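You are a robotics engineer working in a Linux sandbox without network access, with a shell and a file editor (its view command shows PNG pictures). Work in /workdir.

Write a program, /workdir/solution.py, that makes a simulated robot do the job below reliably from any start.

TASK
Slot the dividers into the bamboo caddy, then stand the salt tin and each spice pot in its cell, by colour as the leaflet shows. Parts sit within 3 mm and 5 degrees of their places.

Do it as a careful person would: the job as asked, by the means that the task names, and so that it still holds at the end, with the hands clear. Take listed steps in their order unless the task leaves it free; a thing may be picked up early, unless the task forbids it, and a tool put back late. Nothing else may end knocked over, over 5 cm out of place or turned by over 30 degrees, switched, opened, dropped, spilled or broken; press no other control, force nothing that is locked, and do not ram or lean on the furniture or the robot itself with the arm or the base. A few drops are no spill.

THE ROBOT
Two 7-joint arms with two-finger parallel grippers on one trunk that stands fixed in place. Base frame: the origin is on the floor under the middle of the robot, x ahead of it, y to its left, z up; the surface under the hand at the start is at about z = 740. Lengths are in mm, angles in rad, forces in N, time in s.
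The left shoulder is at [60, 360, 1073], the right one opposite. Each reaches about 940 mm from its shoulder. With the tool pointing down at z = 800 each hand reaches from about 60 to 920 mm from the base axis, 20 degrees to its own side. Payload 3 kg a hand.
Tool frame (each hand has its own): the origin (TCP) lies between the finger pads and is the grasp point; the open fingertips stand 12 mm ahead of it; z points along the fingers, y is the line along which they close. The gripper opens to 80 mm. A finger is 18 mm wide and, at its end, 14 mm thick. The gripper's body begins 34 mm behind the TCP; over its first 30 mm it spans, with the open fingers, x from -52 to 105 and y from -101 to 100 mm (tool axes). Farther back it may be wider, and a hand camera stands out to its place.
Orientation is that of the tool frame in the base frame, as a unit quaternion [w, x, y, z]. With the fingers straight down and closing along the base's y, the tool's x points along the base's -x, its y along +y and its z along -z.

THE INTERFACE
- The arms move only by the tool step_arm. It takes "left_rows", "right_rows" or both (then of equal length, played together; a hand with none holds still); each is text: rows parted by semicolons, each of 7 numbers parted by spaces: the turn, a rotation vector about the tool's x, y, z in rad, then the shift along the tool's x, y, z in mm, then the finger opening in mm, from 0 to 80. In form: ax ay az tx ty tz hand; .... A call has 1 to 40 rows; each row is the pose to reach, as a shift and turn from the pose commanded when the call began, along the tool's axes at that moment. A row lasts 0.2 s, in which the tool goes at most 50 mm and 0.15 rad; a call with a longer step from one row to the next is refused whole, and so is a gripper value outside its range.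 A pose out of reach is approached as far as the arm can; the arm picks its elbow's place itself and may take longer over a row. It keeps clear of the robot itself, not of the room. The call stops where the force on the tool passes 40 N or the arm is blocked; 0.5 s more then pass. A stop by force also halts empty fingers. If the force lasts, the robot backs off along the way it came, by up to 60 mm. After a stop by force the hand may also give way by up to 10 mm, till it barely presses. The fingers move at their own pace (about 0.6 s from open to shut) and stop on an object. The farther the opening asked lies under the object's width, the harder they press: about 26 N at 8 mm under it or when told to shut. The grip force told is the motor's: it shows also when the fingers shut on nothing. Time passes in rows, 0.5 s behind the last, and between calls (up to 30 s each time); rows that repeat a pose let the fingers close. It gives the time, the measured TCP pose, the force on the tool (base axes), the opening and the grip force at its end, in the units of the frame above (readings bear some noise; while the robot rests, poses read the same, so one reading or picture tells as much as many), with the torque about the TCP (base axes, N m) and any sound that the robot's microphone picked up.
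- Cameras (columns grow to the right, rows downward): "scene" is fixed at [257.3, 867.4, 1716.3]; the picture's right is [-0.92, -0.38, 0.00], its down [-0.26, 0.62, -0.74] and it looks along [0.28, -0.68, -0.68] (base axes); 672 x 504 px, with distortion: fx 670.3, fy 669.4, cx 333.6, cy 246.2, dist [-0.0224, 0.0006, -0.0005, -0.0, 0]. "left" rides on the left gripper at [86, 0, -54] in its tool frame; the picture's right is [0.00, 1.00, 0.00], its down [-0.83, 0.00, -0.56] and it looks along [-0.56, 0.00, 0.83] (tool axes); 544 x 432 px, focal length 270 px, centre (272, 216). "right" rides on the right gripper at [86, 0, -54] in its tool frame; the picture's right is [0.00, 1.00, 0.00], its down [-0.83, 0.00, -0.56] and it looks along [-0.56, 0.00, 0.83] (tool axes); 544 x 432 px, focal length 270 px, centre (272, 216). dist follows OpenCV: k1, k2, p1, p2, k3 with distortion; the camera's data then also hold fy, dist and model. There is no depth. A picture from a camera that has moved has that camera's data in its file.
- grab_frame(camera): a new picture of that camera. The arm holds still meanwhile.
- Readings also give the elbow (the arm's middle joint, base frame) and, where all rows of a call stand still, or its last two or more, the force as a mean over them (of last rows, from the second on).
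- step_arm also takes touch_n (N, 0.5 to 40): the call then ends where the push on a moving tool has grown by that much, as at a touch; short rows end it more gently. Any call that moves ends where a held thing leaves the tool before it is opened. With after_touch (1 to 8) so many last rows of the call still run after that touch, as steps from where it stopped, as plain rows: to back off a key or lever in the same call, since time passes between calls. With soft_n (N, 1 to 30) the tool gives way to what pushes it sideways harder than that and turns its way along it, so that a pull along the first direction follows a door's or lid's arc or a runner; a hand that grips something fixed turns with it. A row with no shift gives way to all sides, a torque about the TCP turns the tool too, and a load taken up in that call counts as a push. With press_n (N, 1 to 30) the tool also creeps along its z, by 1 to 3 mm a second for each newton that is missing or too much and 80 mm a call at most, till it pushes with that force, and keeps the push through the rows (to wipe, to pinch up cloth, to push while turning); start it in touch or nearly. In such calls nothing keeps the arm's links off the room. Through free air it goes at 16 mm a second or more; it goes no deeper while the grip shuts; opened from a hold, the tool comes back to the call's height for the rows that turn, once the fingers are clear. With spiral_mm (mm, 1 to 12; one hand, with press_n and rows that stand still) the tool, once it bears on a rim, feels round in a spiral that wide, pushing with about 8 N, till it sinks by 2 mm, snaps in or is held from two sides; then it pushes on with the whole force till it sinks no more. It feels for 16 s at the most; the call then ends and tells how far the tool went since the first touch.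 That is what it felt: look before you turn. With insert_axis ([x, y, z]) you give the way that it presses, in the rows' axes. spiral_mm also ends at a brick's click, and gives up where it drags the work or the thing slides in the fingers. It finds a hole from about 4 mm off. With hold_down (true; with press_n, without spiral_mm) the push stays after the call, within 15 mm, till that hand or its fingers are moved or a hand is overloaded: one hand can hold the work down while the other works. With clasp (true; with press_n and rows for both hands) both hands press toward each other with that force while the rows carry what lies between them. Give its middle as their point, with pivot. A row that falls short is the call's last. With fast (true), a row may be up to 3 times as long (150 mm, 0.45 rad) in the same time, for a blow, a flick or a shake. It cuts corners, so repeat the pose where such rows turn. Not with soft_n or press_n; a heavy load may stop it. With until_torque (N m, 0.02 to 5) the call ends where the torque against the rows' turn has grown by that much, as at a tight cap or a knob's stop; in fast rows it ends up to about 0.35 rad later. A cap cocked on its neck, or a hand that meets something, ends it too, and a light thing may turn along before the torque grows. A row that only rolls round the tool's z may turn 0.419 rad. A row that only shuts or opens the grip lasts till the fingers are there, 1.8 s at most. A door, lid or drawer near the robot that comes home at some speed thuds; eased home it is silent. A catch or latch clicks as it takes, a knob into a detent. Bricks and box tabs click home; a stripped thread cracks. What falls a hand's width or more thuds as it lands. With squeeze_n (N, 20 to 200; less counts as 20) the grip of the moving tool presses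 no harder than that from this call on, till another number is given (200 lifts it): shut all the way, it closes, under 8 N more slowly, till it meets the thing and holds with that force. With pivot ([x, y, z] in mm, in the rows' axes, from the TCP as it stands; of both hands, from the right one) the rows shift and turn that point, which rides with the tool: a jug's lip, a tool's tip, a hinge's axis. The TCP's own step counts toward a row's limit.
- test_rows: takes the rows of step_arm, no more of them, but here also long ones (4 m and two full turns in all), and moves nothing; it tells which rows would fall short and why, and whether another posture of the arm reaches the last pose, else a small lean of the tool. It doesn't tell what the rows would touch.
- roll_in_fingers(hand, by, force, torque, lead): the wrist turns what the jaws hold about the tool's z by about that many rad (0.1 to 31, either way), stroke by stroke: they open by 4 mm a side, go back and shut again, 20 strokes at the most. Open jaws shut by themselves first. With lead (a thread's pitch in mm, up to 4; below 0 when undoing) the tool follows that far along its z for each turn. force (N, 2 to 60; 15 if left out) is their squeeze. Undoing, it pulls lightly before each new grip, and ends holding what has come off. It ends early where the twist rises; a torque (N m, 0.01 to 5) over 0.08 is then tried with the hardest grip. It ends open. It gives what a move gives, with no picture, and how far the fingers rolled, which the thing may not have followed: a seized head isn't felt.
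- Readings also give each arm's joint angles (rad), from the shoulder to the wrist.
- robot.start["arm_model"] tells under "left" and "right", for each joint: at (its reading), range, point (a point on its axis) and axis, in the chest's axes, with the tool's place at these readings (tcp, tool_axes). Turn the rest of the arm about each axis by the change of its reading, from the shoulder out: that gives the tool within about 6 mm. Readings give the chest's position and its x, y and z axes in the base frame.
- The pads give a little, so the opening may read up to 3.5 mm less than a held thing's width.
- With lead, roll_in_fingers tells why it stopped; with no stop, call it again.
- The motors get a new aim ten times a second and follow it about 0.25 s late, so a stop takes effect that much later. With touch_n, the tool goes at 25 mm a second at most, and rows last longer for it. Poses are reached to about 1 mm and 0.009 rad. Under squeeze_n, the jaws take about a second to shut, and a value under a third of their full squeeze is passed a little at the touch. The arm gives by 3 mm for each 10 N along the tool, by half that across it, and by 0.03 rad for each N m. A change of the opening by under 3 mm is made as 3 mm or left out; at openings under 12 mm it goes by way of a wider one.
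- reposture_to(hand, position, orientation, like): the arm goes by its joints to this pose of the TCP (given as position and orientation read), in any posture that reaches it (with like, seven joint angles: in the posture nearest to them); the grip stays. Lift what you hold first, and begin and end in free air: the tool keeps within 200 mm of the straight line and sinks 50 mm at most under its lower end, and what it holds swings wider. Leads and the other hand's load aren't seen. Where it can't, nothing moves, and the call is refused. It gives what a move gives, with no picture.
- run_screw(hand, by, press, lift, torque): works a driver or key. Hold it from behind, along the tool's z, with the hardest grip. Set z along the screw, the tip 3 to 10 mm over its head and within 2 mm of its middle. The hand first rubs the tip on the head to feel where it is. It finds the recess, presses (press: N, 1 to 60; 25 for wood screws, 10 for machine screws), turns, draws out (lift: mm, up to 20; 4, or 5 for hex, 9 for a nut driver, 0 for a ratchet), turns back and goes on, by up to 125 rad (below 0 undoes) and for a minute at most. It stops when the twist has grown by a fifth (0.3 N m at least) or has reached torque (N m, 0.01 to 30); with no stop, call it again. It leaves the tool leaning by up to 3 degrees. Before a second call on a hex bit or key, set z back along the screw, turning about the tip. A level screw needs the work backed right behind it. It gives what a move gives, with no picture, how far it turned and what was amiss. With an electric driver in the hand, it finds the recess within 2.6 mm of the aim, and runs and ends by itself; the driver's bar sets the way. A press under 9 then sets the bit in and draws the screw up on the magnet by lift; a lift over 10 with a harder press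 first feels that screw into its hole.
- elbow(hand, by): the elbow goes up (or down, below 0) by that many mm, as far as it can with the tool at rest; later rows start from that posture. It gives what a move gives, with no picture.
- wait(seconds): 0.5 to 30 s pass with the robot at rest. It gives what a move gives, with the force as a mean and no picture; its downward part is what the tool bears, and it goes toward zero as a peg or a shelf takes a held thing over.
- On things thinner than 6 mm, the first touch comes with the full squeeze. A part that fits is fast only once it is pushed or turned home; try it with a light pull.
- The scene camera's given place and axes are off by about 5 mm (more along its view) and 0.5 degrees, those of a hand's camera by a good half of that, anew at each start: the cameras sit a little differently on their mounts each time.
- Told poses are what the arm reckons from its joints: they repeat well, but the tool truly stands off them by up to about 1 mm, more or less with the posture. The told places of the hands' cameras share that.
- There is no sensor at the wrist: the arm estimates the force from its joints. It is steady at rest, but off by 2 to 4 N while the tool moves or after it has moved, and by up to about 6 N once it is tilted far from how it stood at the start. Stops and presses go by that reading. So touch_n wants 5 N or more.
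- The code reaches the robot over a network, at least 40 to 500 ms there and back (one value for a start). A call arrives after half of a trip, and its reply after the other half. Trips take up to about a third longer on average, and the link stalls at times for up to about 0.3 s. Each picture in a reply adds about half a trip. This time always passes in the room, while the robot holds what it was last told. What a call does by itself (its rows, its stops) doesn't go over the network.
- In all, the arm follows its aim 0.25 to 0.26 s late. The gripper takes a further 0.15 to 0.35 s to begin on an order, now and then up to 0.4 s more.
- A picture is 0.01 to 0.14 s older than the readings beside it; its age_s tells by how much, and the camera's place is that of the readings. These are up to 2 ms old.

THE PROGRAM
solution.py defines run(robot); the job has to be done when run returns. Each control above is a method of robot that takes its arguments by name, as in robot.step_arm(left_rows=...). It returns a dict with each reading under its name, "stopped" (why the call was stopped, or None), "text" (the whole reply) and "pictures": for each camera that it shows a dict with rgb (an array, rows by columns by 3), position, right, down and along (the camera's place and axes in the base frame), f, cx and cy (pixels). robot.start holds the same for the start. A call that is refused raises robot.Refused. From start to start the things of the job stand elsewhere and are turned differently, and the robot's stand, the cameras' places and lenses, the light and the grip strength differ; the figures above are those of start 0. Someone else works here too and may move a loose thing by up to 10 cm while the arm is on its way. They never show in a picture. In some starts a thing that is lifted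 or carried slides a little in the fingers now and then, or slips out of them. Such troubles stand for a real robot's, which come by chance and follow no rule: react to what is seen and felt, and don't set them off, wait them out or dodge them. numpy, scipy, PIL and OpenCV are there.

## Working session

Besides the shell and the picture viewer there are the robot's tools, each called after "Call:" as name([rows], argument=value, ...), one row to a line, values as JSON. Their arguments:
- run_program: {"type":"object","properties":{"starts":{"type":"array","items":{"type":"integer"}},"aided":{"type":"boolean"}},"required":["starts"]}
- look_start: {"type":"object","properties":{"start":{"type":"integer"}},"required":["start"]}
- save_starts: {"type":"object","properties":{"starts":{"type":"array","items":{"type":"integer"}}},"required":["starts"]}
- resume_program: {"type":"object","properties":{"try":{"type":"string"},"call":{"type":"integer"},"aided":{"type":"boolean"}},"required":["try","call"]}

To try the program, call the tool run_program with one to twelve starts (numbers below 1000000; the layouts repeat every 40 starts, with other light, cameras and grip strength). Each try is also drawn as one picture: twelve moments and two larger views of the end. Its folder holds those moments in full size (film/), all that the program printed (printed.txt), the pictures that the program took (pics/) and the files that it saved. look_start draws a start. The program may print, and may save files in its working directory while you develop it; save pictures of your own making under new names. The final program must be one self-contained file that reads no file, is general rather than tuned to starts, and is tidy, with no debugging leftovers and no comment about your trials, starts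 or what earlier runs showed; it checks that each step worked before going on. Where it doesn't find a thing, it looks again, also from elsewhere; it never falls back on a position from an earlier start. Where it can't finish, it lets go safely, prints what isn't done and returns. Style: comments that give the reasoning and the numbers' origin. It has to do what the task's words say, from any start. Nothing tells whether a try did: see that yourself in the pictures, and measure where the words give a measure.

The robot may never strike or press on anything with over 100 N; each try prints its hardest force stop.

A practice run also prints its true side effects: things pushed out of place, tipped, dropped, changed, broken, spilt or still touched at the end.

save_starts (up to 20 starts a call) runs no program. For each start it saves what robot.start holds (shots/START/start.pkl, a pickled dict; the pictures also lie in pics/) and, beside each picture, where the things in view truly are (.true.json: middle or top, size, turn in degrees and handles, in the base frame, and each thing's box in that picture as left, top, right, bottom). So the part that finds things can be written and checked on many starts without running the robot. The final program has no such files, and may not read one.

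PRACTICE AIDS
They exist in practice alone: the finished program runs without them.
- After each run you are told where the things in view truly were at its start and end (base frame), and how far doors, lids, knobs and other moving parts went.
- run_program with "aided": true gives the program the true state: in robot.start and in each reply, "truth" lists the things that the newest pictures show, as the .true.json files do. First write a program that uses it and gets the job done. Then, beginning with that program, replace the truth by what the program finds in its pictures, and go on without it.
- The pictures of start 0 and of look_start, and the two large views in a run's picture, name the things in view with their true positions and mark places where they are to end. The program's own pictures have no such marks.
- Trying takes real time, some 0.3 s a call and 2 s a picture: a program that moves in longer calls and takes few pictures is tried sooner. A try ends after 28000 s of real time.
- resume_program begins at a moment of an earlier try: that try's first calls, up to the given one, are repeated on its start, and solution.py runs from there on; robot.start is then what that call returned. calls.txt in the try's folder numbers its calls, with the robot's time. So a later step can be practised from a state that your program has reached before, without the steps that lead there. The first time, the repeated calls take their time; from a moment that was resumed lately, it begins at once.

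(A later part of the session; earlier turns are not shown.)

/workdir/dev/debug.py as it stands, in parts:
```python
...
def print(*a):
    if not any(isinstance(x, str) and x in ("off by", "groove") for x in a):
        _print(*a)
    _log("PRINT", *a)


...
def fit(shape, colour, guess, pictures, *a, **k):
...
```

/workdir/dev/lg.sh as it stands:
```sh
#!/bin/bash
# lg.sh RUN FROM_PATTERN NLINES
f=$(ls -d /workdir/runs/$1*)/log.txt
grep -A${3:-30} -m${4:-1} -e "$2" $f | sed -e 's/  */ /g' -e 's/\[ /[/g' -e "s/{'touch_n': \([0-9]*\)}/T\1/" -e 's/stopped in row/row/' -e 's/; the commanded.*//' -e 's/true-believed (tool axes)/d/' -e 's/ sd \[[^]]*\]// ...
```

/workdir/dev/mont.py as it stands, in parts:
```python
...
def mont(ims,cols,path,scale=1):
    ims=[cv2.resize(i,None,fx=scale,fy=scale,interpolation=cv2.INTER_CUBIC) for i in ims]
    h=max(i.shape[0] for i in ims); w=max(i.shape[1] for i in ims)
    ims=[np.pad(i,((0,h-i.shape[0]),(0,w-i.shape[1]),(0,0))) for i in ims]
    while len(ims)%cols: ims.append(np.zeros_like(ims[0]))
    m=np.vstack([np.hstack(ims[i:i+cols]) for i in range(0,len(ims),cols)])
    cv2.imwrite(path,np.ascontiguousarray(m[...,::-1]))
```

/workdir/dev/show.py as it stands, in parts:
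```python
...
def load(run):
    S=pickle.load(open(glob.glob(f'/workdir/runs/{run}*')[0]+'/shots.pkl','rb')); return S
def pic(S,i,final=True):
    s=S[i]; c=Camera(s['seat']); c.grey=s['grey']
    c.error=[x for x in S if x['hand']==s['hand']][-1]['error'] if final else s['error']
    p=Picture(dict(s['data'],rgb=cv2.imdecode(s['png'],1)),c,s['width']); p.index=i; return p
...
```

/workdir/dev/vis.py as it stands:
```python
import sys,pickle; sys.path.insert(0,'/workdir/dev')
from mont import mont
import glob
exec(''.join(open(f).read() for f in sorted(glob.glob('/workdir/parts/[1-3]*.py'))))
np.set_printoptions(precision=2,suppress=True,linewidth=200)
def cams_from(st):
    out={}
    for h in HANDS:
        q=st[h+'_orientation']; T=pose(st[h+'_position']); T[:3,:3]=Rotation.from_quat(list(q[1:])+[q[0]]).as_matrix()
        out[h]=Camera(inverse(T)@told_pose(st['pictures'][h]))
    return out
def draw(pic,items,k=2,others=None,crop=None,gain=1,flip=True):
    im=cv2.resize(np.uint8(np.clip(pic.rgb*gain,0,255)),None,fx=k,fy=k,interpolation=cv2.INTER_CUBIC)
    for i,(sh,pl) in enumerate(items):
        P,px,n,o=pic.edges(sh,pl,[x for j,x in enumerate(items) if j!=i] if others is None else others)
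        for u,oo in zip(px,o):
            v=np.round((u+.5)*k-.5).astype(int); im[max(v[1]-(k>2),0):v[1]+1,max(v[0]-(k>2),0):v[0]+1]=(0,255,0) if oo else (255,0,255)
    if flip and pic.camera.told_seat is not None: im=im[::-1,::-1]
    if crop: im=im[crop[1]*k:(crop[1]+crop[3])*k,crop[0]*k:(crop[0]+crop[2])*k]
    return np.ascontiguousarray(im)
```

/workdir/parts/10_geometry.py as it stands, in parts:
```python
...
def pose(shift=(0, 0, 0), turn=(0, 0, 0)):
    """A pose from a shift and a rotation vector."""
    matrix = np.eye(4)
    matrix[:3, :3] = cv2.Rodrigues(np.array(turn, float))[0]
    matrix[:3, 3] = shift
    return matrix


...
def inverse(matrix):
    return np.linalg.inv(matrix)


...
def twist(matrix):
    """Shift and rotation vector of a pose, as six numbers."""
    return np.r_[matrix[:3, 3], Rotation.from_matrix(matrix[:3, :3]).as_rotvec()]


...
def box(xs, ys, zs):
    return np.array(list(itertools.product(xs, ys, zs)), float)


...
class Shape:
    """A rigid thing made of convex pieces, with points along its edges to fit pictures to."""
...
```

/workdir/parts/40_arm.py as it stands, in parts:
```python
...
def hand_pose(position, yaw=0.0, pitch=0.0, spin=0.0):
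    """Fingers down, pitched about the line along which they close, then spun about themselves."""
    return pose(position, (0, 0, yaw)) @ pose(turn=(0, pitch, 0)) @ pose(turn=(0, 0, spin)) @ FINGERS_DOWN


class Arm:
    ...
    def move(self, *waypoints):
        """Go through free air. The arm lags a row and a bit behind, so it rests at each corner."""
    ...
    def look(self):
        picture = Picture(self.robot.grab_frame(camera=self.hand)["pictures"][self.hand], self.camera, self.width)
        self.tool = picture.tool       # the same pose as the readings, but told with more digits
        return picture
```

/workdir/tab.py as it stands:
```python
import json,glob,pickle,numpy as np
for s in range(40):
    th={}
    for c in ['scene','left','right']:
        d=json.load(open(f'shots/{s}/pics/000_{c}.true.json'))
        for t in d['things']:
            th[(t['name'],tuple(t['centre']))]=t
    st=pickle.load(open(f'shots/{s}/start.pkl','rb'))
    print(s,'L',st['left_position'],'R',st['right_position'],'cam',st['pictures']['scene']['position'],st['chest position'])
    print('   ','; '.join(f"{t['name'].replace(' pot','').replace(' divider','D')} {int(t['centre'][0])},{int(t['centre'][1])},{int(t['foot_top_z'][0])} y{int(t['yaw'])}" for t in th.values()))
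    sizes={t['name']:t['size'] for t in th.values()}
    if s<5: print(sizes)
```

View /workdir/pics/m.png

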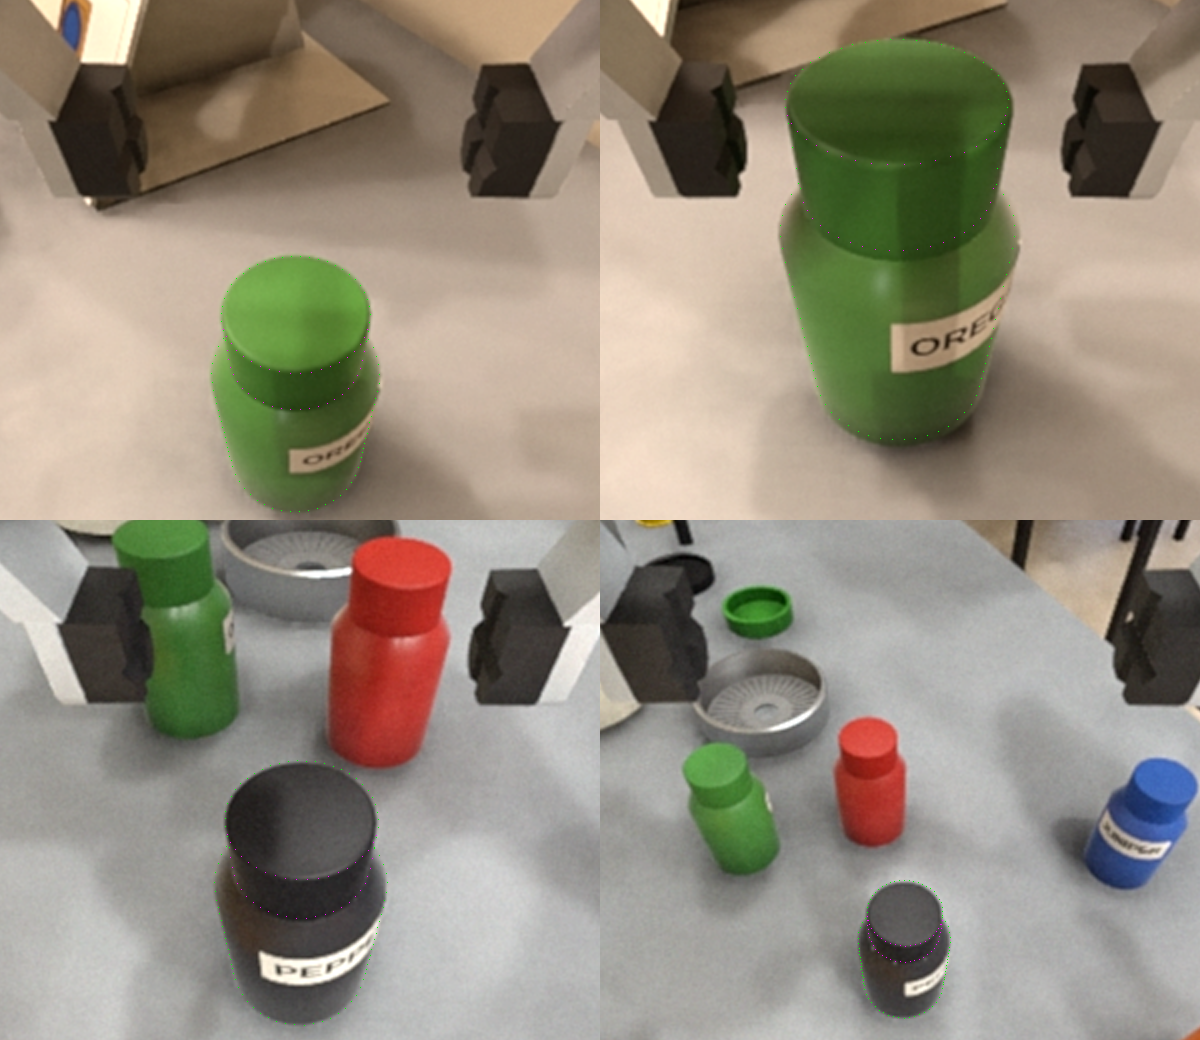

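```bash
cd /workdir && grep -h "seat \[" runs/008*/log.txt runs/009*/log.txt | sed -e 's/  */ /g' -e 's/ moved.*sd/ sd/' | cut -c1-170; W=200 dev/lg.sh 009_start3 'PICK black' 30 | grep -v "^ #.* n[0-9]"
```

```text
 fit caddy wood pics[4, 5, 6] S0.95 n1528 sd [0.33 0.33 0.4 ] err [-0.04 -0.78 -0.14] dyaw -0.2 seat [-0.49 2.79 -0.96 -0.11 -0.03 -0. ]
 fit caddy wood pics[7, 8, 9] S0.91 n1495 sd [0.33 0.33 0.4 ] err [-0.13 -0.59 -0.13] dyaw -0.4 seat [ 2.32 -2.64 -0.72 0.15 -0.02 -0.08]
 fit caddy wood pics[4, 5, 6] S0.97 n1529 sd [0.33 0.33 0.4 ] err [-0.69 -0.75 -0.54] dyaw 0.3 seat [-0.59 0.93 -3.49 -0.22 0.07 0.11]
 fit caddy wood pics[7, 8, 9] S0.96 n1554 sd [0.33 0.33 0.4 ] err [-0.34 -0.09 -0.53] dyaw 0.1 seat [-0.06 -1.37 -0.54 0.17 -0.07 -0.05]
 fit caddy wood pics[4, 5, 6] S0.93 n1494 sd [0.33 0.32 0.4 ] err [-0.23 -0.03 -0.98] dyaw 0.6 seat [ 0.89 0.46 6.73 -0.17 -0.05 -0.06]
 fit caddy wood pics[7, 8, 9] S0.93 n1435 sd [0.33 0.33 0.4 ] err [-0.1 0.9 -1.03] dyaw 0.3 seat [ 0.67 1.7 -2.26 0.01 -0.11 -0.1 ]
 fit caddy wood pics[4, 5, 6] S0.90 n1473 sd [0.33 0.33 0.4 ] err [-0.01 -0.25 0.27] dyaw 0.2 seat [ 1.48 2.09 -2.37 -0.01 -0. -0.04]
 fit caddy wood pics[7, 8, 9] S0.94 n1504 sd [0.33 0.33 0.4 ] err [-0.15 0.36 0.33] dyaw 0.4 seat [ 1.03 -2.08 2.67 0.02 0.11 0.04]
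 fit caddy wood pics[4, 5, 6] S0.93 n1416 sd [0.33 0.33 0.4 ] err [-0.64 0.01 -1.45] dyaw -0.3 seat [-0.02 0.14 2.33 -0.1 0.06 0.04]
 fit caddy wood pics[7, 8, 9] S0.93 n1491 sd [0.33 0.33 0.4 ] err [-0.35 -0.48 -1.44] dyaw -0.3 seat [-1.5 0.83 1.56 -0.55 -0.2 -0.09]
 fit caddy wood pics[4, 5, 6] S0.92 n1505 sd [0.33 0.34 0.4 ] err [ 0.22 -0.48 1.23] dyaw 0.3 seat [-0.27 1.23 0.45 0.24 0.07 -0.01]
 fit caddy wood pics[7, 8, 9] S0.92 n1505 sd [0.33 0.33 0.4 ] err [0.14 0.09 1.27] dyaw 0.6 seat [ 0.32 0.12 2.95 0.22 -0.03 -0.02]
 fit caddy wood pics[4, 5, 6] S0.95 n1527 sd [0.33 0.33 0.4 ] err [ 0.06 -0.82 -0.18] dyaw -0.2 seat [-0.57 2.77 -0.86 -0.12 -0.02 0. ]
 fit caddy wood pics[7, 8, 9] S0.91 n1489 sd [0.33 0.33 0.4 ] err [ 0.05 -0.5 -0.16] dyaw -0.4 seat [ 2.39 -2.75 -0.65 0.14 -0.03 -0.09]
 fit caddy wood pics[4, 5, 6] S0.97 n1529 sd [0.33 0.33 0.4 ] err [-0.72 -0.7 -0.56] dyaw 0.3 seat [-0.57 0.78 -3.33 -0.22 0.08 0.1 ]
 fit caddy wood pics[7, 8, 9] S0.95 n1539 sd [0.33 0.33 0.4 ] err [-0.32 -0.08 -0.55] dyaw 0.1 seat [-0.05 -1.31 -0.48 0.18 -0.07 -0.05]
 fit caddy wood pics[4, 5, 6] S0.93 n1494 sd [0.33 0.33 0.4 ] err [-0.39 0.01 -0.95] dyaw 0.6 seat [ 0.82 0.55 6.65 -0.17 -0.07 -0.07]
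 fit caddy wood pics[7, 8, 9] S0.92 n1418 sd [0.33 0.33 0.4 ] err [-0.13 0.96 -1. ] dyaw 0.3 seat [ 0.78 1.71 -2.35 0.02 -0.12 -0.1 ]
 fit caddy wood pics[4, 5, 6] S0.90 n1476 sd [0.33 0.33 0.4 ] err [ 0.34 -0.23 0.27] dyaw 0.2 seat [ 1.27 2.09 -2.39 0.01 0.01 -0.03]
 fit caddy wood pics[7, 8, 9] S0.93 n1494 sd [0.33 0.33 0.4 ] err [-0.05 0.29 0.33] dyaw 0.4 seat [ 1.09 -1.97 2.79 -0.01 0.12 0.05]
PICK black pot left 
 #191 PIC 68 left 
 fit pot black pics[68] S0.71 n96 moved [-0.61 -0.29 -0.21] [0.01 0.01 -0. ] err [-0.87 -0.25 -1.11] dyaw -34.8 
 fit pot None pics[68] S0.71 n96 moved [-0.61 -0.29 -0.21] [0.01 0.01 -0. ] err [-0.87 -0.25 -1.11] dyaw -34.8 
 #194 PIC 69 left 
 fit pot black pics[69] S0.63 n86 moved [0.28 -0.37 0.45] [0.03 -0.01 -0. ] err [-0.49 -0.55 -0.66] dyaw -34.8 
 fit pot None pics[69] S0.62 n85 moved [0.28 -0.37 0.45] [0.03 -0.01 -0. ] err [-0.49 -0.55 -0.66] dyaw -34.8 
PUT left
 #197 PIC 70 left held pepper pot: d [1.39 -0.04 -0.9 ] tilt 0
 fit pot black pics[70] S0.65 n66 moved [-0.23 0.34 0.22] [-0.12 0.17 -0.01] err [-0.13 -1.01 -0.68] dyaw -35.5 
 fit caddy wood pics[70] S0.93 n251 moved [0.07 0.01 0.05] [-0. -0.02 -0.01] err [0.19 -0.73 0.55] dyaw 0.2 
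 #200 PIC 71 left held pepper pot: d [1.1 0.77 -0.76] tilt 0
 fit pot black pics[71] S0.60 n61 moved [-0.3 -1.27 -0.47] [-0.31 0.19 0. ] err [-0.56 -2.17 -1.23] dyaw -35.5 
 fit caddy wood pics[71] S0.92 n220 moved [-0.04 0.18 -0. ] [-0.01 -0.04 -0. ] err [0.37 -0.67 0.55] dyaw 0.2 
 #205 PIC 72 left 
 fit caddy wood pics[72] S0.91 n236 moved [0.16 -0.17 0. ] [0.01 0.04 -0.05] err [0.21 -0.85 0.55] dyaw 0.2 
 fit pot black pics[72] S0.70 n74 moved [1.84 2.21 -0.11] [-0. -0. -0.] err [-0.03 0.87 0.37] dyaw -34.8 
 fit pot None pics[72] S0.70 n74 moved [1.84 2.2 -0.12] [-0. -0. -0.] err [-0.03 0.86 0.37] dyaw -34.8 
PRINT black pot off by [1.8 2.2 -0.1] -1.4
BRING blue pot
```

```bash
cd /workdir && python tab.py 2>/dev/null | head -50 | cut -c1-200; cat dev/t5.py | head -50
```

```text
0 L [486.1, 205.1, 1089.6] R [487.9, -292.1, 1051.3] cam [ 257.3  867.4 1716.3] [0.0, 0.0, 1073.0]
    bamboo caddy 711,3,740 y-83; longD 705,300,748 y-2; crossD 653,257,748 y-2; crossD 651,212,748 y-2; shortD 785,229,748 y-2; paprika 561,-326,740 y-31; turmeric 761,-189,740 y133; oregano 655,-344,
{'bamboo caddy': [254.0, 134.0, 46.0], 'long divider': [241.0, 6.0, 40.0], 'cross divider': [121.0, 6.0, 40.0], 'short divider': [64.0, 6.0, 40.0], 'paprika pot': [50.0, 50.0, 86.0], 'turmeric pot': [
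1 L [469.6, 246.7, 1058.3] R [499.3, -145.0, 1065.8] cam [ 281.2  982.8 1750.1] [-0.0, 0.1, 1073.2]
    bamboo caddy 680,121,740 y101; longD 639,437,748 y-14; crossD 579,406,748 y-14; crossD 569,362,748 y-14; shortD 703,352,748 y-14; paprika 631,-161,740 y-94; turmeric 777,-83,740 y-118; oregano 760
{'bamboo caddy': [254.0, 134.0, 46.0], 'long divider': [241.0, 6.0, 40.0], 'cross divider': [121.0, 6.0, 40.0], 'short divider': [64.0, 6.0, 40.0], 'paprika pot': [50.0, 50.0, 86.0], 'turmeric pot': [
2 L [476.0, 221.1, 1052.5] R [510.2, -203.0, 1011.5] cam [ 410.7 -104.4 1779.5] [0.1, -0.1, 1073.0]
    bamboo caddy 655,88,740 y-88; longD 634,359,748 y-7; crossD 579,320,748 y-7; crossD 573,276,748 y-7; shortD 708,282,748 y-7; paprika 499,-209,740 y162; turmeric 735,-146,740 y-78; oregano 750,-309
{'bamboo caddy': [254.0, 134.0, 46.0], 'long divider': [241.0, 6.0, 40.0], 'cross divider': [121.0, 6.0, 40.0], 'short divider': [64.0, 6.0, 40.0], 'paprika pot': [50.0, 50.0, 86.0], 'turmeric pot': [
3 L [570.4, 279.3, 1048.0] R [629.4, -204.2, 1048.9] cam [ -55.9  881.1 1557.3] [0.3, 0.1, 1072.9]
    bamboo caddy 664,116,740 y-88; longD 626,397,748 y-4; crossD 573,356,748 y-4; crossD 570,311,748 y-4; shortD 705,324,748 y-4; paprika 610,-186,740 y-66; turmeric 744,-122,740 y2; oregano 799,-219,
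{'bamboo caddy': [254.0, 134.0, 46.0], 'long divider': [241.0, 6.0, 40.0], 'cross divider': [121.0, 6.0, 40.0], 'short divider': [64.0, 6.0, 40.0], 'paprika pot': [50.0, 50.0, 86.0], 'turmeric pot': [
4 L [586.9, 236.2, 1013.4] R [570.4, -249.9, 1032.9] cam [ 418.5   -3.4 1797.8] [0.0, 0.1, 1073.1]
    bamboo caddy 686,-15,740 y-89; longD 684,282,748 y-29; crossD 619,267,748 y-29; crossD 597,227,748 y-29; shortD 725,183,748 y-29; paprika 609,-328,740 y-97; turmeric 796,-199,740 y-130; oregano 78
{'bamboo caddy': [254.0, 134.0, 46.0], 'long divider': [241.0, 6.0, 40.0], 'cross divider': [121.0, 6.0, 40.0], 'short divider': [64.0, 6.0, 40.0], 'paprika pot': [50.0, 50.0, 86.0], 'turmeric pot': [
5 L [542.6, 141.1, 1054.6] R [585.5, -230.2, 1059.9] cam [ 328.6  718.7 1223.9] [0.2, -0.1, 1072.9]
    bamboo caddy 781,8,740 y-89; longD 708,287,748 y14; crossD 670,232,748 y14; crossD 681,188,748 y14; shortD 805,242,748 y14; paprika 646,-283,740 y140; turmeric 786,-183,740 y-105; oregano 773,-324
6 L [478.3, 190.1, 1031.7] R [494.1, -274.3, 1041.8] cam [ 379.1  -21.7 1742.6] [0.1, 0.1, 1072.9]
    bamboo caddy 683,2,740 y-91; longD 691,285,748 y-11; crossD 633,250,748 y-11; crossD 625,206,748 y-11; shortD 760,203,748 y-11; paprika 525,-316,740 y-144; turmeric 871,-262,740 y86; oregano 624,-
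7 L [502.3, 253.8, 1074.9] R [579.9, -207.2, 1052.6] cam [  52.4 -530.1 1377.9] [0.0, 0.0, 1073.2]
    bamboo caddy 707,8,740 y-78; longD 599,307,748 y-19; crossD 537,281,748 y-19; crossD 522,239,748 y-19; shortD 655,217,748 y-19; paprika 604,-310,740 y-37; turmeric 749,-189,740 y49; oregano 693,-2
8 L [544.1, 346.8, 1038.5] R [497.0, -141.8, 1014.0] cam [ 406.4  839.6 1472.3] [-0.0, -0.1, 1073.0]
    bamboo caddy 757,177,740 y-84; longD 674,480,748 y-29; crossD 609,465,748 y-29; crossD 587,426,748 y-29; shortD 714,381,748 y-29; paprika 742,-114,740 y-102; turmeric 819,-43,740 y-101; oregano 83
9 L [485.9, 210.8, 1004.6] R [531.7, -193.4, 1040.1] cam [ 257.5  999.5 1597.9] [-0.1, 0.1, 1073.1]
    bamboo caddy 654,39,740 y-83; longD 643,345,748 y16; crossD 607,288,748 y16; crossD 619,245,748 y16; shortD 741,303,748 y16; paprika 631,-292,740 y-74; turmeric 764,-191,740 y-130; oregano 713,-29
10 L [555.8, 343.0, 996.7] R [498.7, -164.6, 988.5] cam [ 424.2 -409.8 1609.1] [-0.0, 0.0, 1073.0]
    bamboo caddy 707,124,740 y-86; longD 672,434,748 y-5; crossD 619,394,748 y-5; crossD 615,349,748 y-5; shortD 750,361,748 y-5; paprika 592,-203,740 y111; turmeric 732,-90,740 y-164; oregano 677,-17
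11 L [512.9, 162.2, 1023.5] R [518.4, -270.2, 1081.2] cam [ 535.6  501.1 1569.2] [-0.2, -0.1, 1073.1]
    bamboo caddy 757,-42,740 y-91; longD 736,252,748 y22; crossD 707,192,748 y22; crossD 724,150,748 y22; shortD 839,222,748 y22; paprika 811,-385,740 y122; turmeric 863,-213,740 y-1; oregano 874,-295
12 L [616.9, 303.2, 1090.6] R [567.1, -313.8, 1054.2] cam [ 268.7  -46.1 2087.9] [0.0, -0.0, 1072.9]
    bamboo caddy 746,17,740 y-87; longD 679,342,748 y-7; crossD 624,304,748 y-7; crossD 618,259,748 y-7; shortD 754,265,748 y-7; paprika 506,-308,740 y-46; turmeric 772,-181,740 y-94; oregano 875,-269
13 L [672.1, 169.8, 1068.9] R [499.7, -206.4, 1060.9] cam [ 190.1  574.3 1350.1] [-0.0, 0.1, 1073.1]
    bamboo caddy 773,-4,740 y-87; longD 601,277,748 y-10; crossD 544,241,748 y-10; crossD 537,196,748 y-10; shortD 672,197,748 y-10; paprika 688,-294,740 y124; turmeric 773,-188,740 y-96; oregano 796,
14 L [454.2, 249.9, 1064.4] R [553.6, -131.6, 1037.8] cam [ 442.   800.3 1432.7] [-0.1, -0.0, 1073.1]
    bamboo caddy 739,119,740 y-98; longD 713,438,748 y24; crossD 685,377,748 y24; crossD 703,336,748 y24; shortD 816,410,748 y24; paprika 600,-152,740 y-38; turmeric 808,-103,740 y-56; oregano 710,-21
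15 L [573.8, 253.4, 1059.4] R [487.6, -186.9, 1063.3] cam [ 420.8 -697.5 1387.3] [0.2, 0.0, 1073.1]
    bamboo caddy 794,46,740 y-93; longD 761,345,748 y-11; crossD 703,311,748 y-11; crossD 695,267,748 y-11; shortD 830,264,748 y-11; paprika 579,-290,740 y49; turmeric 839,-186,740 y-68; oregano 793,-
16 L [529.2, 337.7, 1063.2] R [636.5, -193.9, 1027.9] cam [ 172.7 1424.2 1712.1] [0.1, 0.0, 1072.9]
    bamboo caddy 719,112,740 y-109; longD 695,422,748 y7; crossD 651,371,748 y7; crossD 657,327,748 y7; shortD 786,366,748 y7; paprika 679,-186,740 y-60; turmeric 783,-93,740 y-103; oregano 794,-192,7
17 L [557.6, 307.5, 1022.8] R [586.6, -219.9, 1038.8] cam [ 480.4  810.5 1383.2] [-0.1, 0.0, 1073.1]
    bamboo caddy 763,165,740 y-91; longD 743,444,748 y1; crossD 695,398,748 y1; crossD 696,353,748 y1; shortD 828,380,748 y1; paprika 735,-170,740 y-82; turmeric 828,-59,740 y-16; oregano 855,-203,740
18 L [530.3, 208.6, 1027.5] R [509.1, -261.1, 1064.5] cam [  -80.9 -1089.1  1865.8] [0.1, 0.1, 1073.0]
    bamboo caddy 705,15,740 y-91; longD 636,340,748 y6; crossD 591,290,748 y6; crossD 596,245,748 y6; shortD 726,283,748 y6; paprika 564,-236,740 y-109; turmeric 757,-162,740 y-98; oregano 654,-275,74
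19 L [568.9, 201.9, 1034.8] R [560.1, -281.7, 994.9] cam [ 346.8  818.  1192.5] [-0.1, -0.1, 1073.0]
    bamboo caddy 719,47,740 y-80; longD 682,344,748 y-10; crossD 625,308,748 y-10; crossD 617,264,748 y-10; shortD 752,263,748 y-10; paprika 566,-260,740 y-49; turmeric 734,-156,740 y83; oregano 834,-
20 L [585.2, 304.7, 1024.7] R [532.2, -271.6, 1016.8] cam [ 318.8  -53.8 1746. ] [0.0, -0.0, 1073.1]
    bamboo caddy 786,47,740 y-87; longD 671,352,748 y-17; crossD 611,324,748 y-17; crossD 598,281,748 y-17; shortD 732,264,748 y-17; paprika 779,-255,740 y-5; turmeric 877,-197,740 y-160; oregano 854,
21 L [526.7, 259.3, 1055.0] R [537.0, -251.4, 996.0] cam [ 316.9  948.9 1685.7] [-0.2, 0.0, 1073.2]
    bamboo caddy 806,56,740 y-75; longD 700,387,748 y26; crossD 674,325,748 y26; crossD 694,284,748 y26; shortD 804,363,748 y26; paprika 696,-221,740 y-47; turmeric 836,-162,740 y-178; oregano 775,-23
22 L [618.1, 270.4, 1036.4] R [526.5, -167.8, 1080.0] cam [ 335.1 -669.7 1353.7] [0.1, -0.1, 1073.0]
exec(open('/workdir/dev/vis.py').read().replace('[1-3]*','[1-5]*'))
import json,time
leaf=pickle.load(open('dev/leaf.pkl','rb'))
class R: pass
SE={'long divider':(LONG,(0,0,0)),'cross divider':(CROSS,(-60,0,90)),'cross divider2':(CROSS,(60,0,90)),'short divider':(SHORT,(0,-28.75,90)),'sea salt tin':(TIN,(0,30,0)),'pepper pot':(POT,(-90,30,0)),'juniper pot':(POT,(90,30,0)),'paprika pot':(POT,(-90,-30,0)),'turmeric pot':(POT,(-30,-30,0)),'oregano pot':(POT,(30,-30,0)),'cumin pot':(POT,(90,-30,0))}
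def truth(s):
    tr={}
    for c in ['scene','left','right']:
        for t in json.load(open(f'shots/{s}/pics/000_{c}.true.json'))['things']:
            P=pose((*t['centre'][:2],t['foot_top_z'][0]),(0,0,np.radians(t['yaw']))); n=t['name']
            if n=='cross divider' and n in tr and np.abs(tr[n]-P).max()>1: n+='2'
            tr[n]=P
    return tr
if __name__=='__main__':
  for s in map(int,sys.argv[1:]) if sys.argv[1:] else range(40):
    r=R(); r.start=pickle.load(open(f'shots/{s}/start.pkl','rb')); arms=[Arm(r,h) for h in HANDS]; tr=truth(s); out=[]; t0=time.time()
    cad=tr['bamboo caddy']
    for n,(k,(x,y,a)) in SE.items():
        if n not in tr: out.append(n[:4]+' ?'); continue
        obs=[(CADDY.hull,cad),(LEAFLET.hull,leaf[s])]+[(SE[m][0].hull,tr[m]) for m in SE if m!=n and m in tr]
        goal=cad@pose((x,y,6),(0,0,np.radians(a)))
        c,arm,tool=plan_carry(arms,k,tr[n],goal,k.width+24,obs)
        if arm is None: out.append(n[:4]+' XXXX')
        else:
            g=inverse(tr[n])@tool; put,_=best_tool(arm,k,goal,g,k.width+RELEASE,obs)
            out.append(f"{n[:4]} {arm.hand[0]}{180-np.degrees(lean_of(tool)):.0f}/{c:.0f}")
        tr[n]=goal
    print(s,f'{time.time()-t0:.1f}s',' '.join(out),flush=True)
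```

```bash
cd /workdir && cat > dev/t8.py <<'E'
exec(open('/workdir/dev/show.py').read().split("if __name__")[0])
ims=[]
sh=Shape([box((-9,9),(s*40,s*54),(-6,12)) for s in (-1,1)],1.5)
for run,i in (('009_start3',5),('009_start0',8),('009_start1',5)):
    S=load(run); p=pic(S,i); p.blockers=[]
    for x in (95,350):
        ims.append(draw(p,[(sh,p.tool)],6,crop=(x,55,100,100),gain=1.6))
mont(ims,2,'/workdir/pics/m.png')
E
python dev/t8.py
```

```text
(no output)
```

View /workdir/pics/m.png

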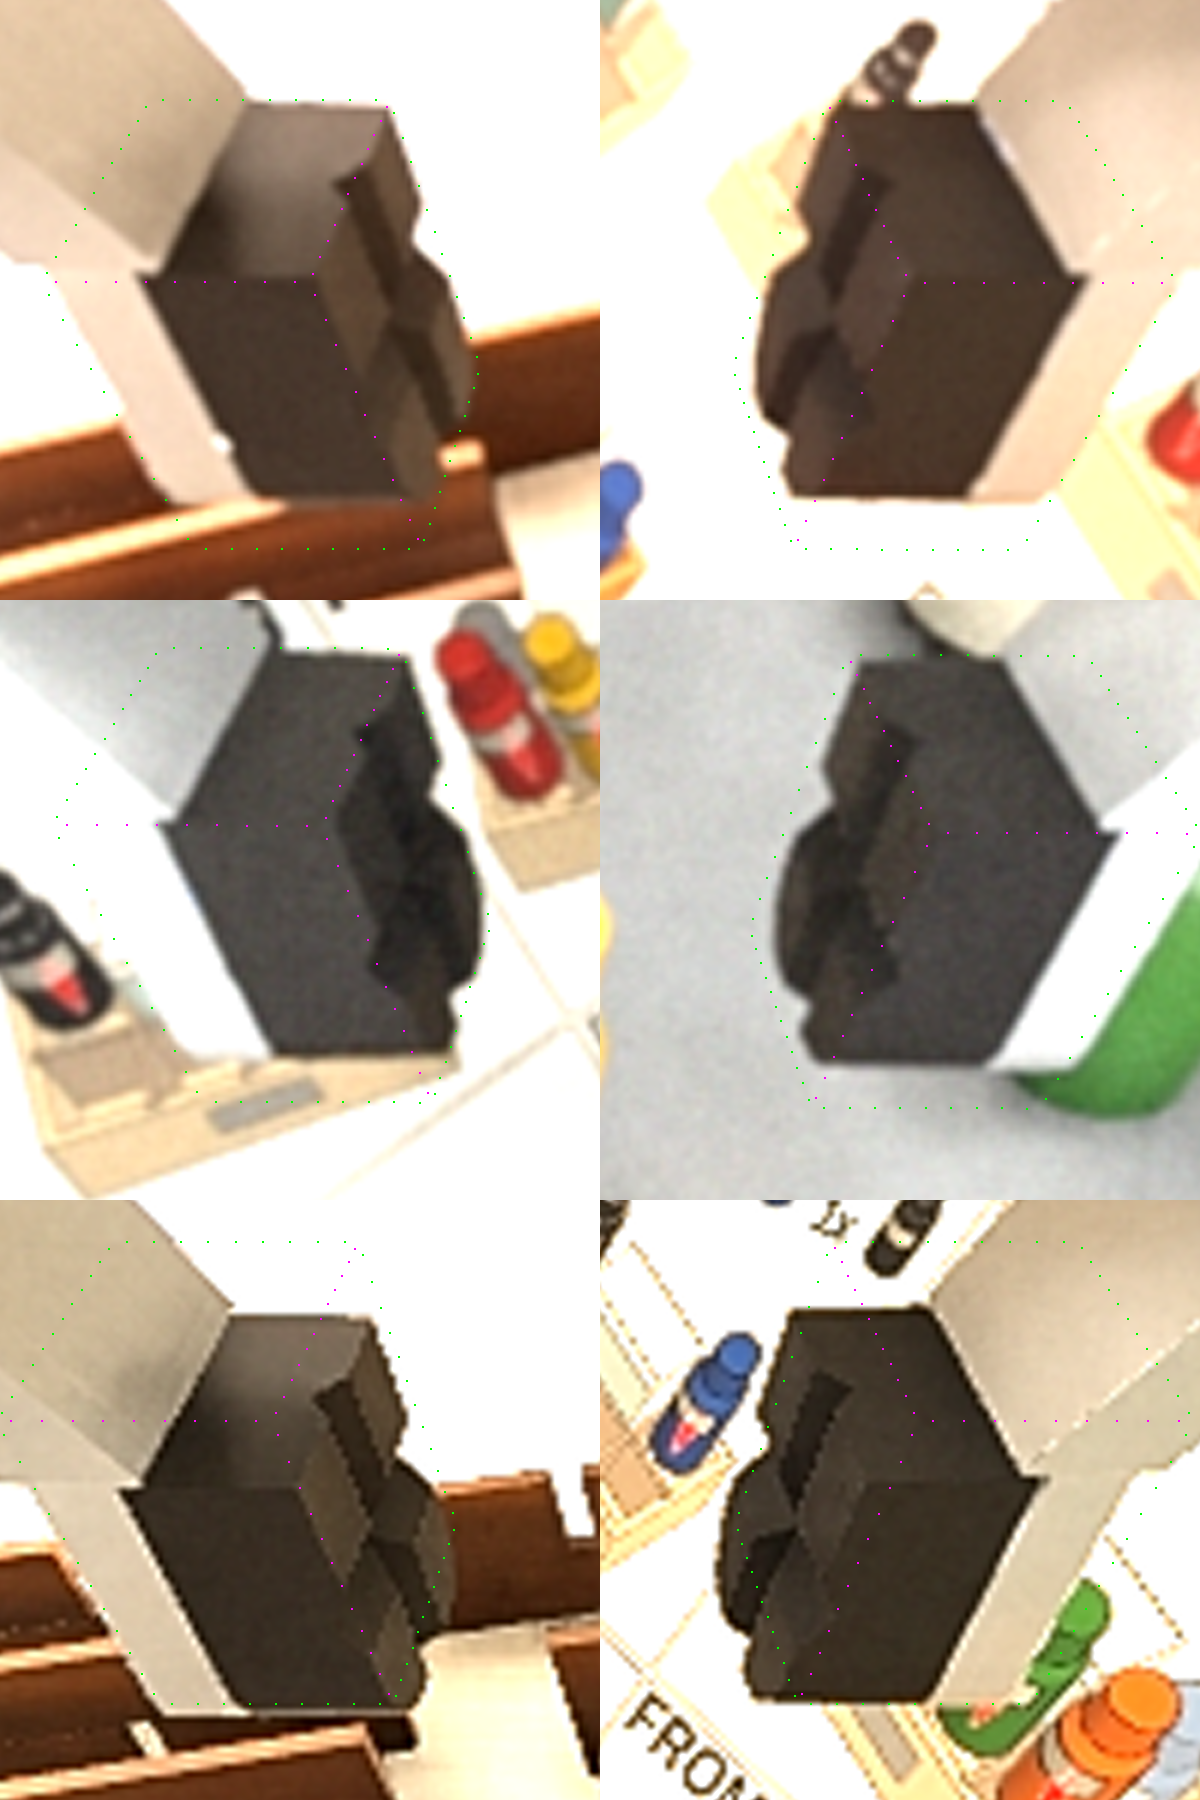

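```bash
cd /workdir && cat > dev/t8.py <<'E'
exec(open('/workdir/dev/show.py').read().split("if __name__")[0])
import re
from scipy.optimize import least_squares
def pads(a,b,z0,z1,g=0):
    sh=Shape([box((-a,a),(s*(40+g),s*(40+b)),(z0,z1)) for s in (-1,1)],1.0)
    return sh
data=[]
for run in ['008_start%d'%i for i in range(6)]:
    S=load(run)
    seats=[np.array(l.split('seat [')[1].strip(' ]\n').split(),float) for l in open(f'runs/{run}/log.txt') if 'seat [' in l]
    for seat,idx in zip(seats,((4,5,6),(7,8,9))):
        ps=[pic(S,i) for i in idx]; cam=ps[0].camera; cam.error=pose(seat[:3],seat[3:]/57.3)
        for p in ps: p.camera=cam; p.blockers=[]
        data.append((run,S[idx[0]]['hand'],ps))
for dims in ((8.5,8.3,-6,9.5),):
  sh=pads(*dims); R=[]
  for run,h,ps in data:
    r=[]
    for p in ps:
        f=fit(sh,'black',p.tool,[p],(),(3,3,3,1e-4,1e-4,1e-4),doubt=2); r.append(np.r_[twist(inverse(p.tool)@f.place)[:3],f.support])
    r=np.array(r); R.append(r.mean(0)); print(run,h,r.mean(0),r.std(0)[:3],ps[0].data['f'],S[4]['width'])
  print(np.mean(R,0),np.std(R,0))
ims=[]
for run,h,ps in data[6:8]:
    p=ps[1]; f=fit(sh,'black',p.tool,[p],(),(3,3,3,1e-4,1e-4,1e-4),doubt=2)
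    for x in (95,350): ims.append(draw(p,[(sh,f.place)],6,crop=(x,55,100,100),gain=1.6))
mont(ims,2,'/workdir/pics/m.png')
E
python dev/t8.py
```

```text
008_start0 right [ 0.15 -0.07  0.39  0.54] [0.14 0.02 0.04] 270.5 79.9
008_start0 left [ 0.59 -0.68 -0.13  0.49] [0.84 0.02 0.02] 270.5 79.9
008_start1 right [0.2  0.2  0.43 0.58] [0.03 0.   0.01] 270.5 79.9
008_start1 left [-0.52 -0.14  0.82  0.56] [0.08 0.01 0.01] 270.5 79.9
008_start2 right [1.02 0.1  1.62 0.47] [0.89 0.   0.01] 270.5 79.9
008_start2 left [-0.02  0.03  0.98  0.53] [0.04 0.02 0.01] 270.5 79.9
008_start3 right [ 1.04 -0.02 -0.11  0.48] [0.85 0.02 0.03] 270.5 79.9
008_start3 left [-0.21  0.12 -0.3   0.54] [0.06 0.01 0.  ] 270.5 79.9
008_start4 right [-0.25  0.4   1.79  0.57] [0.02 0.01 0.01] 270.5 79.9
008_start4 left [-0.44 -0.38  2.03  0.56] [0.08 0.01 0.  ] 270.5 79.9
008_start5 right [ 0.24  0.12 -0.41  0.6 ] [0.06 0.01 0.  ] 270.5 79.9
008_start5 left [-0.08 -0.05 -0.9   0.6 ] [0.05 0.01 0.  ] 270.5 79.9
[ 0.14 -0.03  0.52  0.54] [0.5  0.27 0.9  0.04]
```

View /workdir/pics/m.png

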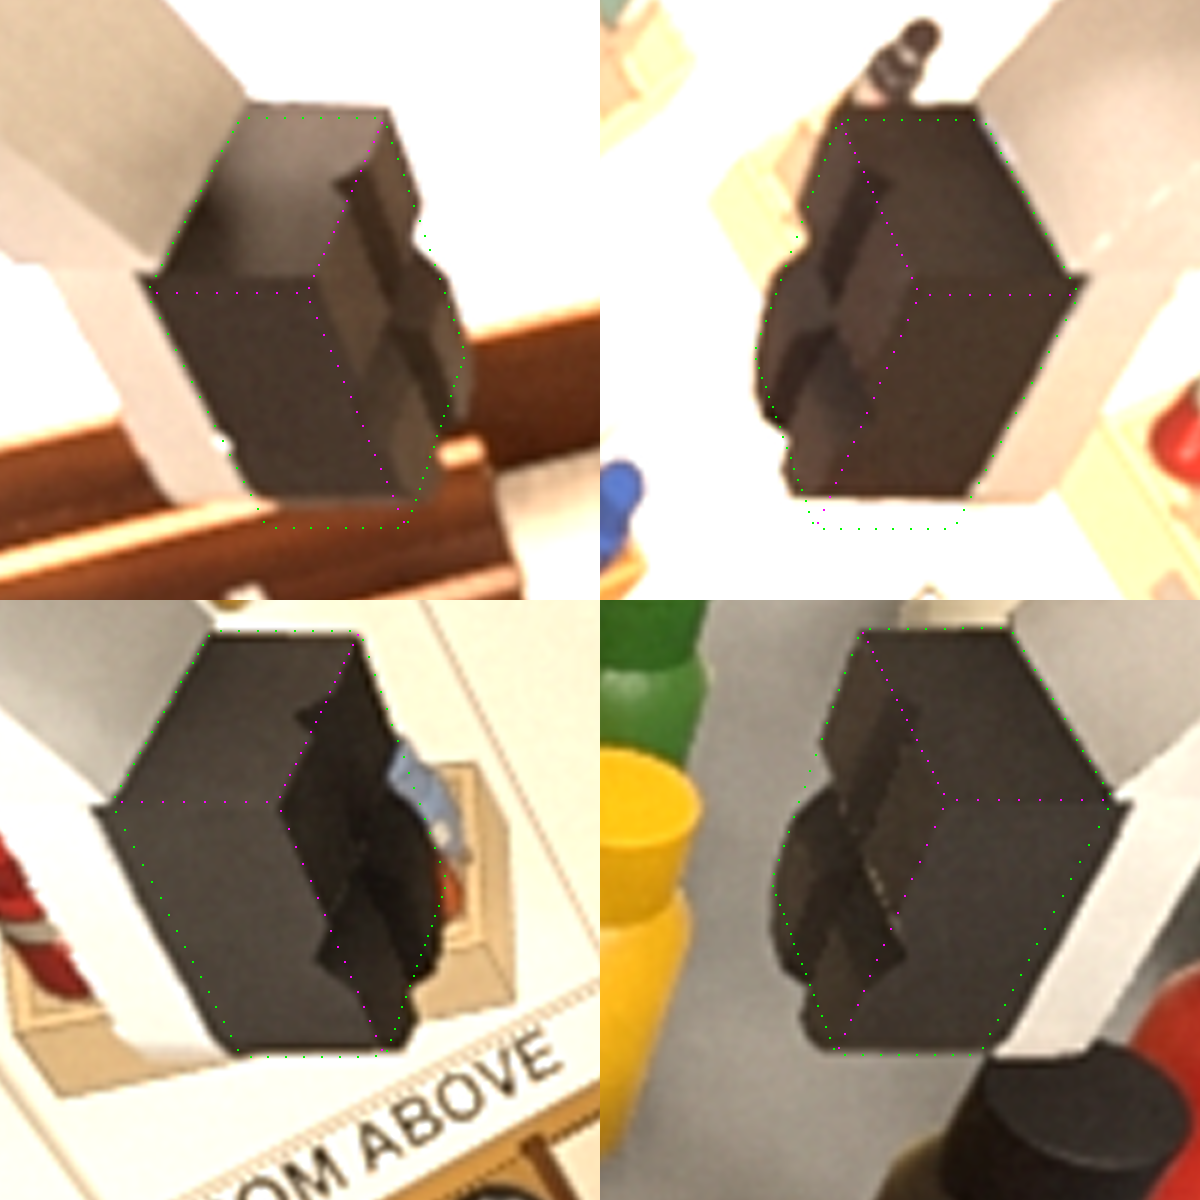

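```bash
cd /workdir && cat parts/10_geometry.py parts/20_parts.py parts/30_vision.py parts/40_arm.py > solution.py && cat >> solution.py <<'E'

def run(robot):
    np.set_printoptions(precision=2, suppress=True, linewidth=200)
    out=open("exp.txt","w")
    arm=Arm(robot,"left")
    T=hand_pose((700,60,930),np.radians(-88))
    arm.move(T)
    cmd=[T]
    def seen(): return arm.look().tool
    last=seen()
    def rel(label,shift=(0,0,0),turn=(0,0,0),n=1,**o):
        nonlocal last
        rows="; ".join(" ".join(f"{v*min(1,(i+1)/n):.5f}" for v in (*turn,*shift))+" 80" for i in range(n+1))
        robot.step_arm(left_rows=rows,**o)
        now=seen(); d=twist(inverse(last)@now); last=now
        print(label,"cmd",np.array(shift),np.array(turn)*1000,"got",d[:3],d[3:]*1000,file=out,flush=True)
    rel("down",(0,0,20),n=4); rel("hold"); rel("down",(0,0,5),n=2); rel("down",(0,0,5),n=2,touch_n=8)
    for s in (1,1,1,-1,-1,-1,-1): rel("x",(0.4*s,0,0))
    rel("down",(0,0,5),n=2)
    for s in (1,1,1,-1,-1,-1,-1): rel("y",(0,0.4*s,0))
    rel("down",(0,0,5),n=2)
    for s in (1,1,1,1,-1,-1,-1,-1,-1,-1): rel("yaw",turn=(0,0,0.003*s))
    rel("down",(0,0,5),n=2)
    for s in (1,1,-1,-1): rel("pitch",turn=(0,0.004*s,0))
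    rel("down",(0,0,5),n=2); rel("down+x",(0.5,0,4),n=2); rel("down-y",(0,-0.5,4),n=2);rel("down",(0,0,15),n=6,touch_n=8)
    rel("up",(0,0,-10),n=2); rel("down",(0,0,5),n=2); rel("down",(0,0,5),n=2)
E
```

```text
(no output)
```

Call:
run_program(starts=[1,2], aided=true)

```text
start 1: the program ran to its end; ended at 77 s after 86 calls; force stops 0; side effects: none; picture: runs/010_start1/film.png
truly, at the start (base frame, mm): bamboo caddy middle [680.0, 121.0, 763.0], turned 101.0 degrees; long divider middle [639.0, 437.0, 768.0], turned -14.0 degrees; cross divider middle [579.0, 406.0, 768.0], turned -14.0 degrees; cross divider middle [569.0, 362.0, 768.0], turned -14.0 degrees; short divider middle [703.0, 352.0, 768.0], turned -14.0 degrees; paprika pot middle [631.0, -161.0, 783.0], turned -94.0 degrees; turmeric pot middle [777.0, -83.0, 783.0], turned -118.0 degrees; oregano pot middle [760.0, -177.0, 783.0], turned -173.0 degrees; cumin pot middle [468.0, 2.0, 783.0], turned -166.0 degrees; pepper pot middle [601.0, -58.0, 783.0], turned -91.0 degrees; juniper pot middle [537.0, -159.0, 783.0], turned -163.0 degrees; sea salt tin middle [475.0, 149.0, 781.0], turned -133.0 degrees; pulp strainer middle [595.0, -330.0, 755.0], turned -90.0 degrees; divider holder middle [628.0, 393.0, 749.0], turned -104.0 degrees
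truly, at the end (base frame, mm): bamboo caddy middle [680.0, 121.0, 763.0], turned 101.0 degrees; long divider middle [639.0, 437.0, 768.0], turned -14.0 degrees; cross divider middle [579.0, 406.0, 768.0], turned -14.0 degrees; cross divider middle [569.0, 362.0, 768.0], turned -14.0 degrees; short divider middle [703.0, 352.0, 768.0], turned -14.0 degrees; paprika pot middle [631.0, -161.0, 783.0], turned -94.0 degrees; turmeric pot middle [777.0, -83.0, 783.0], turned -118.0 degrees; oregano pot middle [760.0, -177.0, 783.0], turned -173.0 degrees; cumin pot middle [468.0, 2.0, 783.0], turned -166.0 degrees; pepper pot middle [601.0, -58.0, 783.0], turned -91.0 degrees; juniper pot middle [537.0, -159.0, 783.0], turned -163.0 degrees; sea salt tin middle [475.0, 149.0, 781.0], turned -133.0 degrees; leaflet middle [884.0, 203.0, 873.0], turned -91.0 degrees; divider holder middle [628.0, 393.0, 749.0], turned -104.0 degrees; pulp strainer middle [595.0, -330.0, 755.0], turned -90.0 degrees

start 2: the program ran to its end; ended at 67 s after 86 calls; force stops 0; side effects: none; picture: runs/010_start2/film.png
truly, at the start (base frame, mm): bamboo caddy middle [655.0, 88.0, 763.0], turned -88.0 degrees; long divider middle [634.0, 359.0, 768.0], turned -7.0 degrees; cross divider middle [579.0, 320.0, 768.0], turned -7.0 degrees; cross divider middle [573.0, 276.0, 768.0], turned -7.0 degrees; short divider middle [708.0, 282.0, 768.0], turned -7.0 degrees; paprika pot middle [499.0, -209.0, 783.0], turned 162.0 degrees; turmeric pot middle [735.0, -146.0, 783.0], turned -78.0 degrees; oregano pot middle [750.0, -309.0, 783.0], turned 73.0 degrees; cumin pot middle [501.0, -44.0, 783.0], turned -177.0 degrees; pepper pot middle [663.0, -133.0,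 783.0], turned -86.0 degrees; juniper pot middle [574.0, -135.0, 783.0], turned -100.0 degrees; sea salt tin middle [495.0, 42.0, 781.0], turned 180.0 degrees; pulp strainer middle [595.0, -380.0, 755.0], turned -90.0 degrees; divider holder middle [628.0, 314.0, 749.0], turned -97.0 degrees; drip dish middle [555.0, -525.0, 749.0], turned -90.0 degrees; spouted juice bowl middle [716.0, -471.0, 762.0], turned -102.0 degrees
truly, at the end (base frame, mm): bamboo caddy middle [655.0, 88.0, 763.0], turned -88.0 degrees; long divider middle [634.0, 359.0, 768.0], turned -7.0 degrees; cross divider middle [579.0, 320.0, 768.0], turned -7.0 degrees; cross divider middle [573.0, 276.0, 768.0], turned -7.0 degrees; short divider middle [708.0, 282.0, 768.0], turned -7.0 degrees; paprika pot middle [499.0, -209.0, 783.0], turned 162.0 degrees; turmeric pot middle [735.0, -146.0, 783.0], turned -78.0 degrees; oregano pot middle [750.0, -309.0, 783.0], turned 73.0 degrees; cumin pot middle [501.0, -44.0, 783.0], turned -177.0 degrees; pepper pot middle [663.0, -133.0, 783.0], turned -86.0 degrees; juniper pot middle [574.0, -135.0, 783.0], turned -100.0 degrees; sea salt tin middle [495.0, 42.0, 781.0], turned 180.0 degrees; leaflet middle [936.0, 66.0, 873.0], turned -91.0 degrees; divider holder middle [628.0, 314.0, 749.0], turned -97.0 degrees; pulp strainer middle [595.0, -380.0, 755.0], turned -90.0 degrees; drip dish middle [555.0, -525.0, 749.0], turned -90.0 degrees
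```

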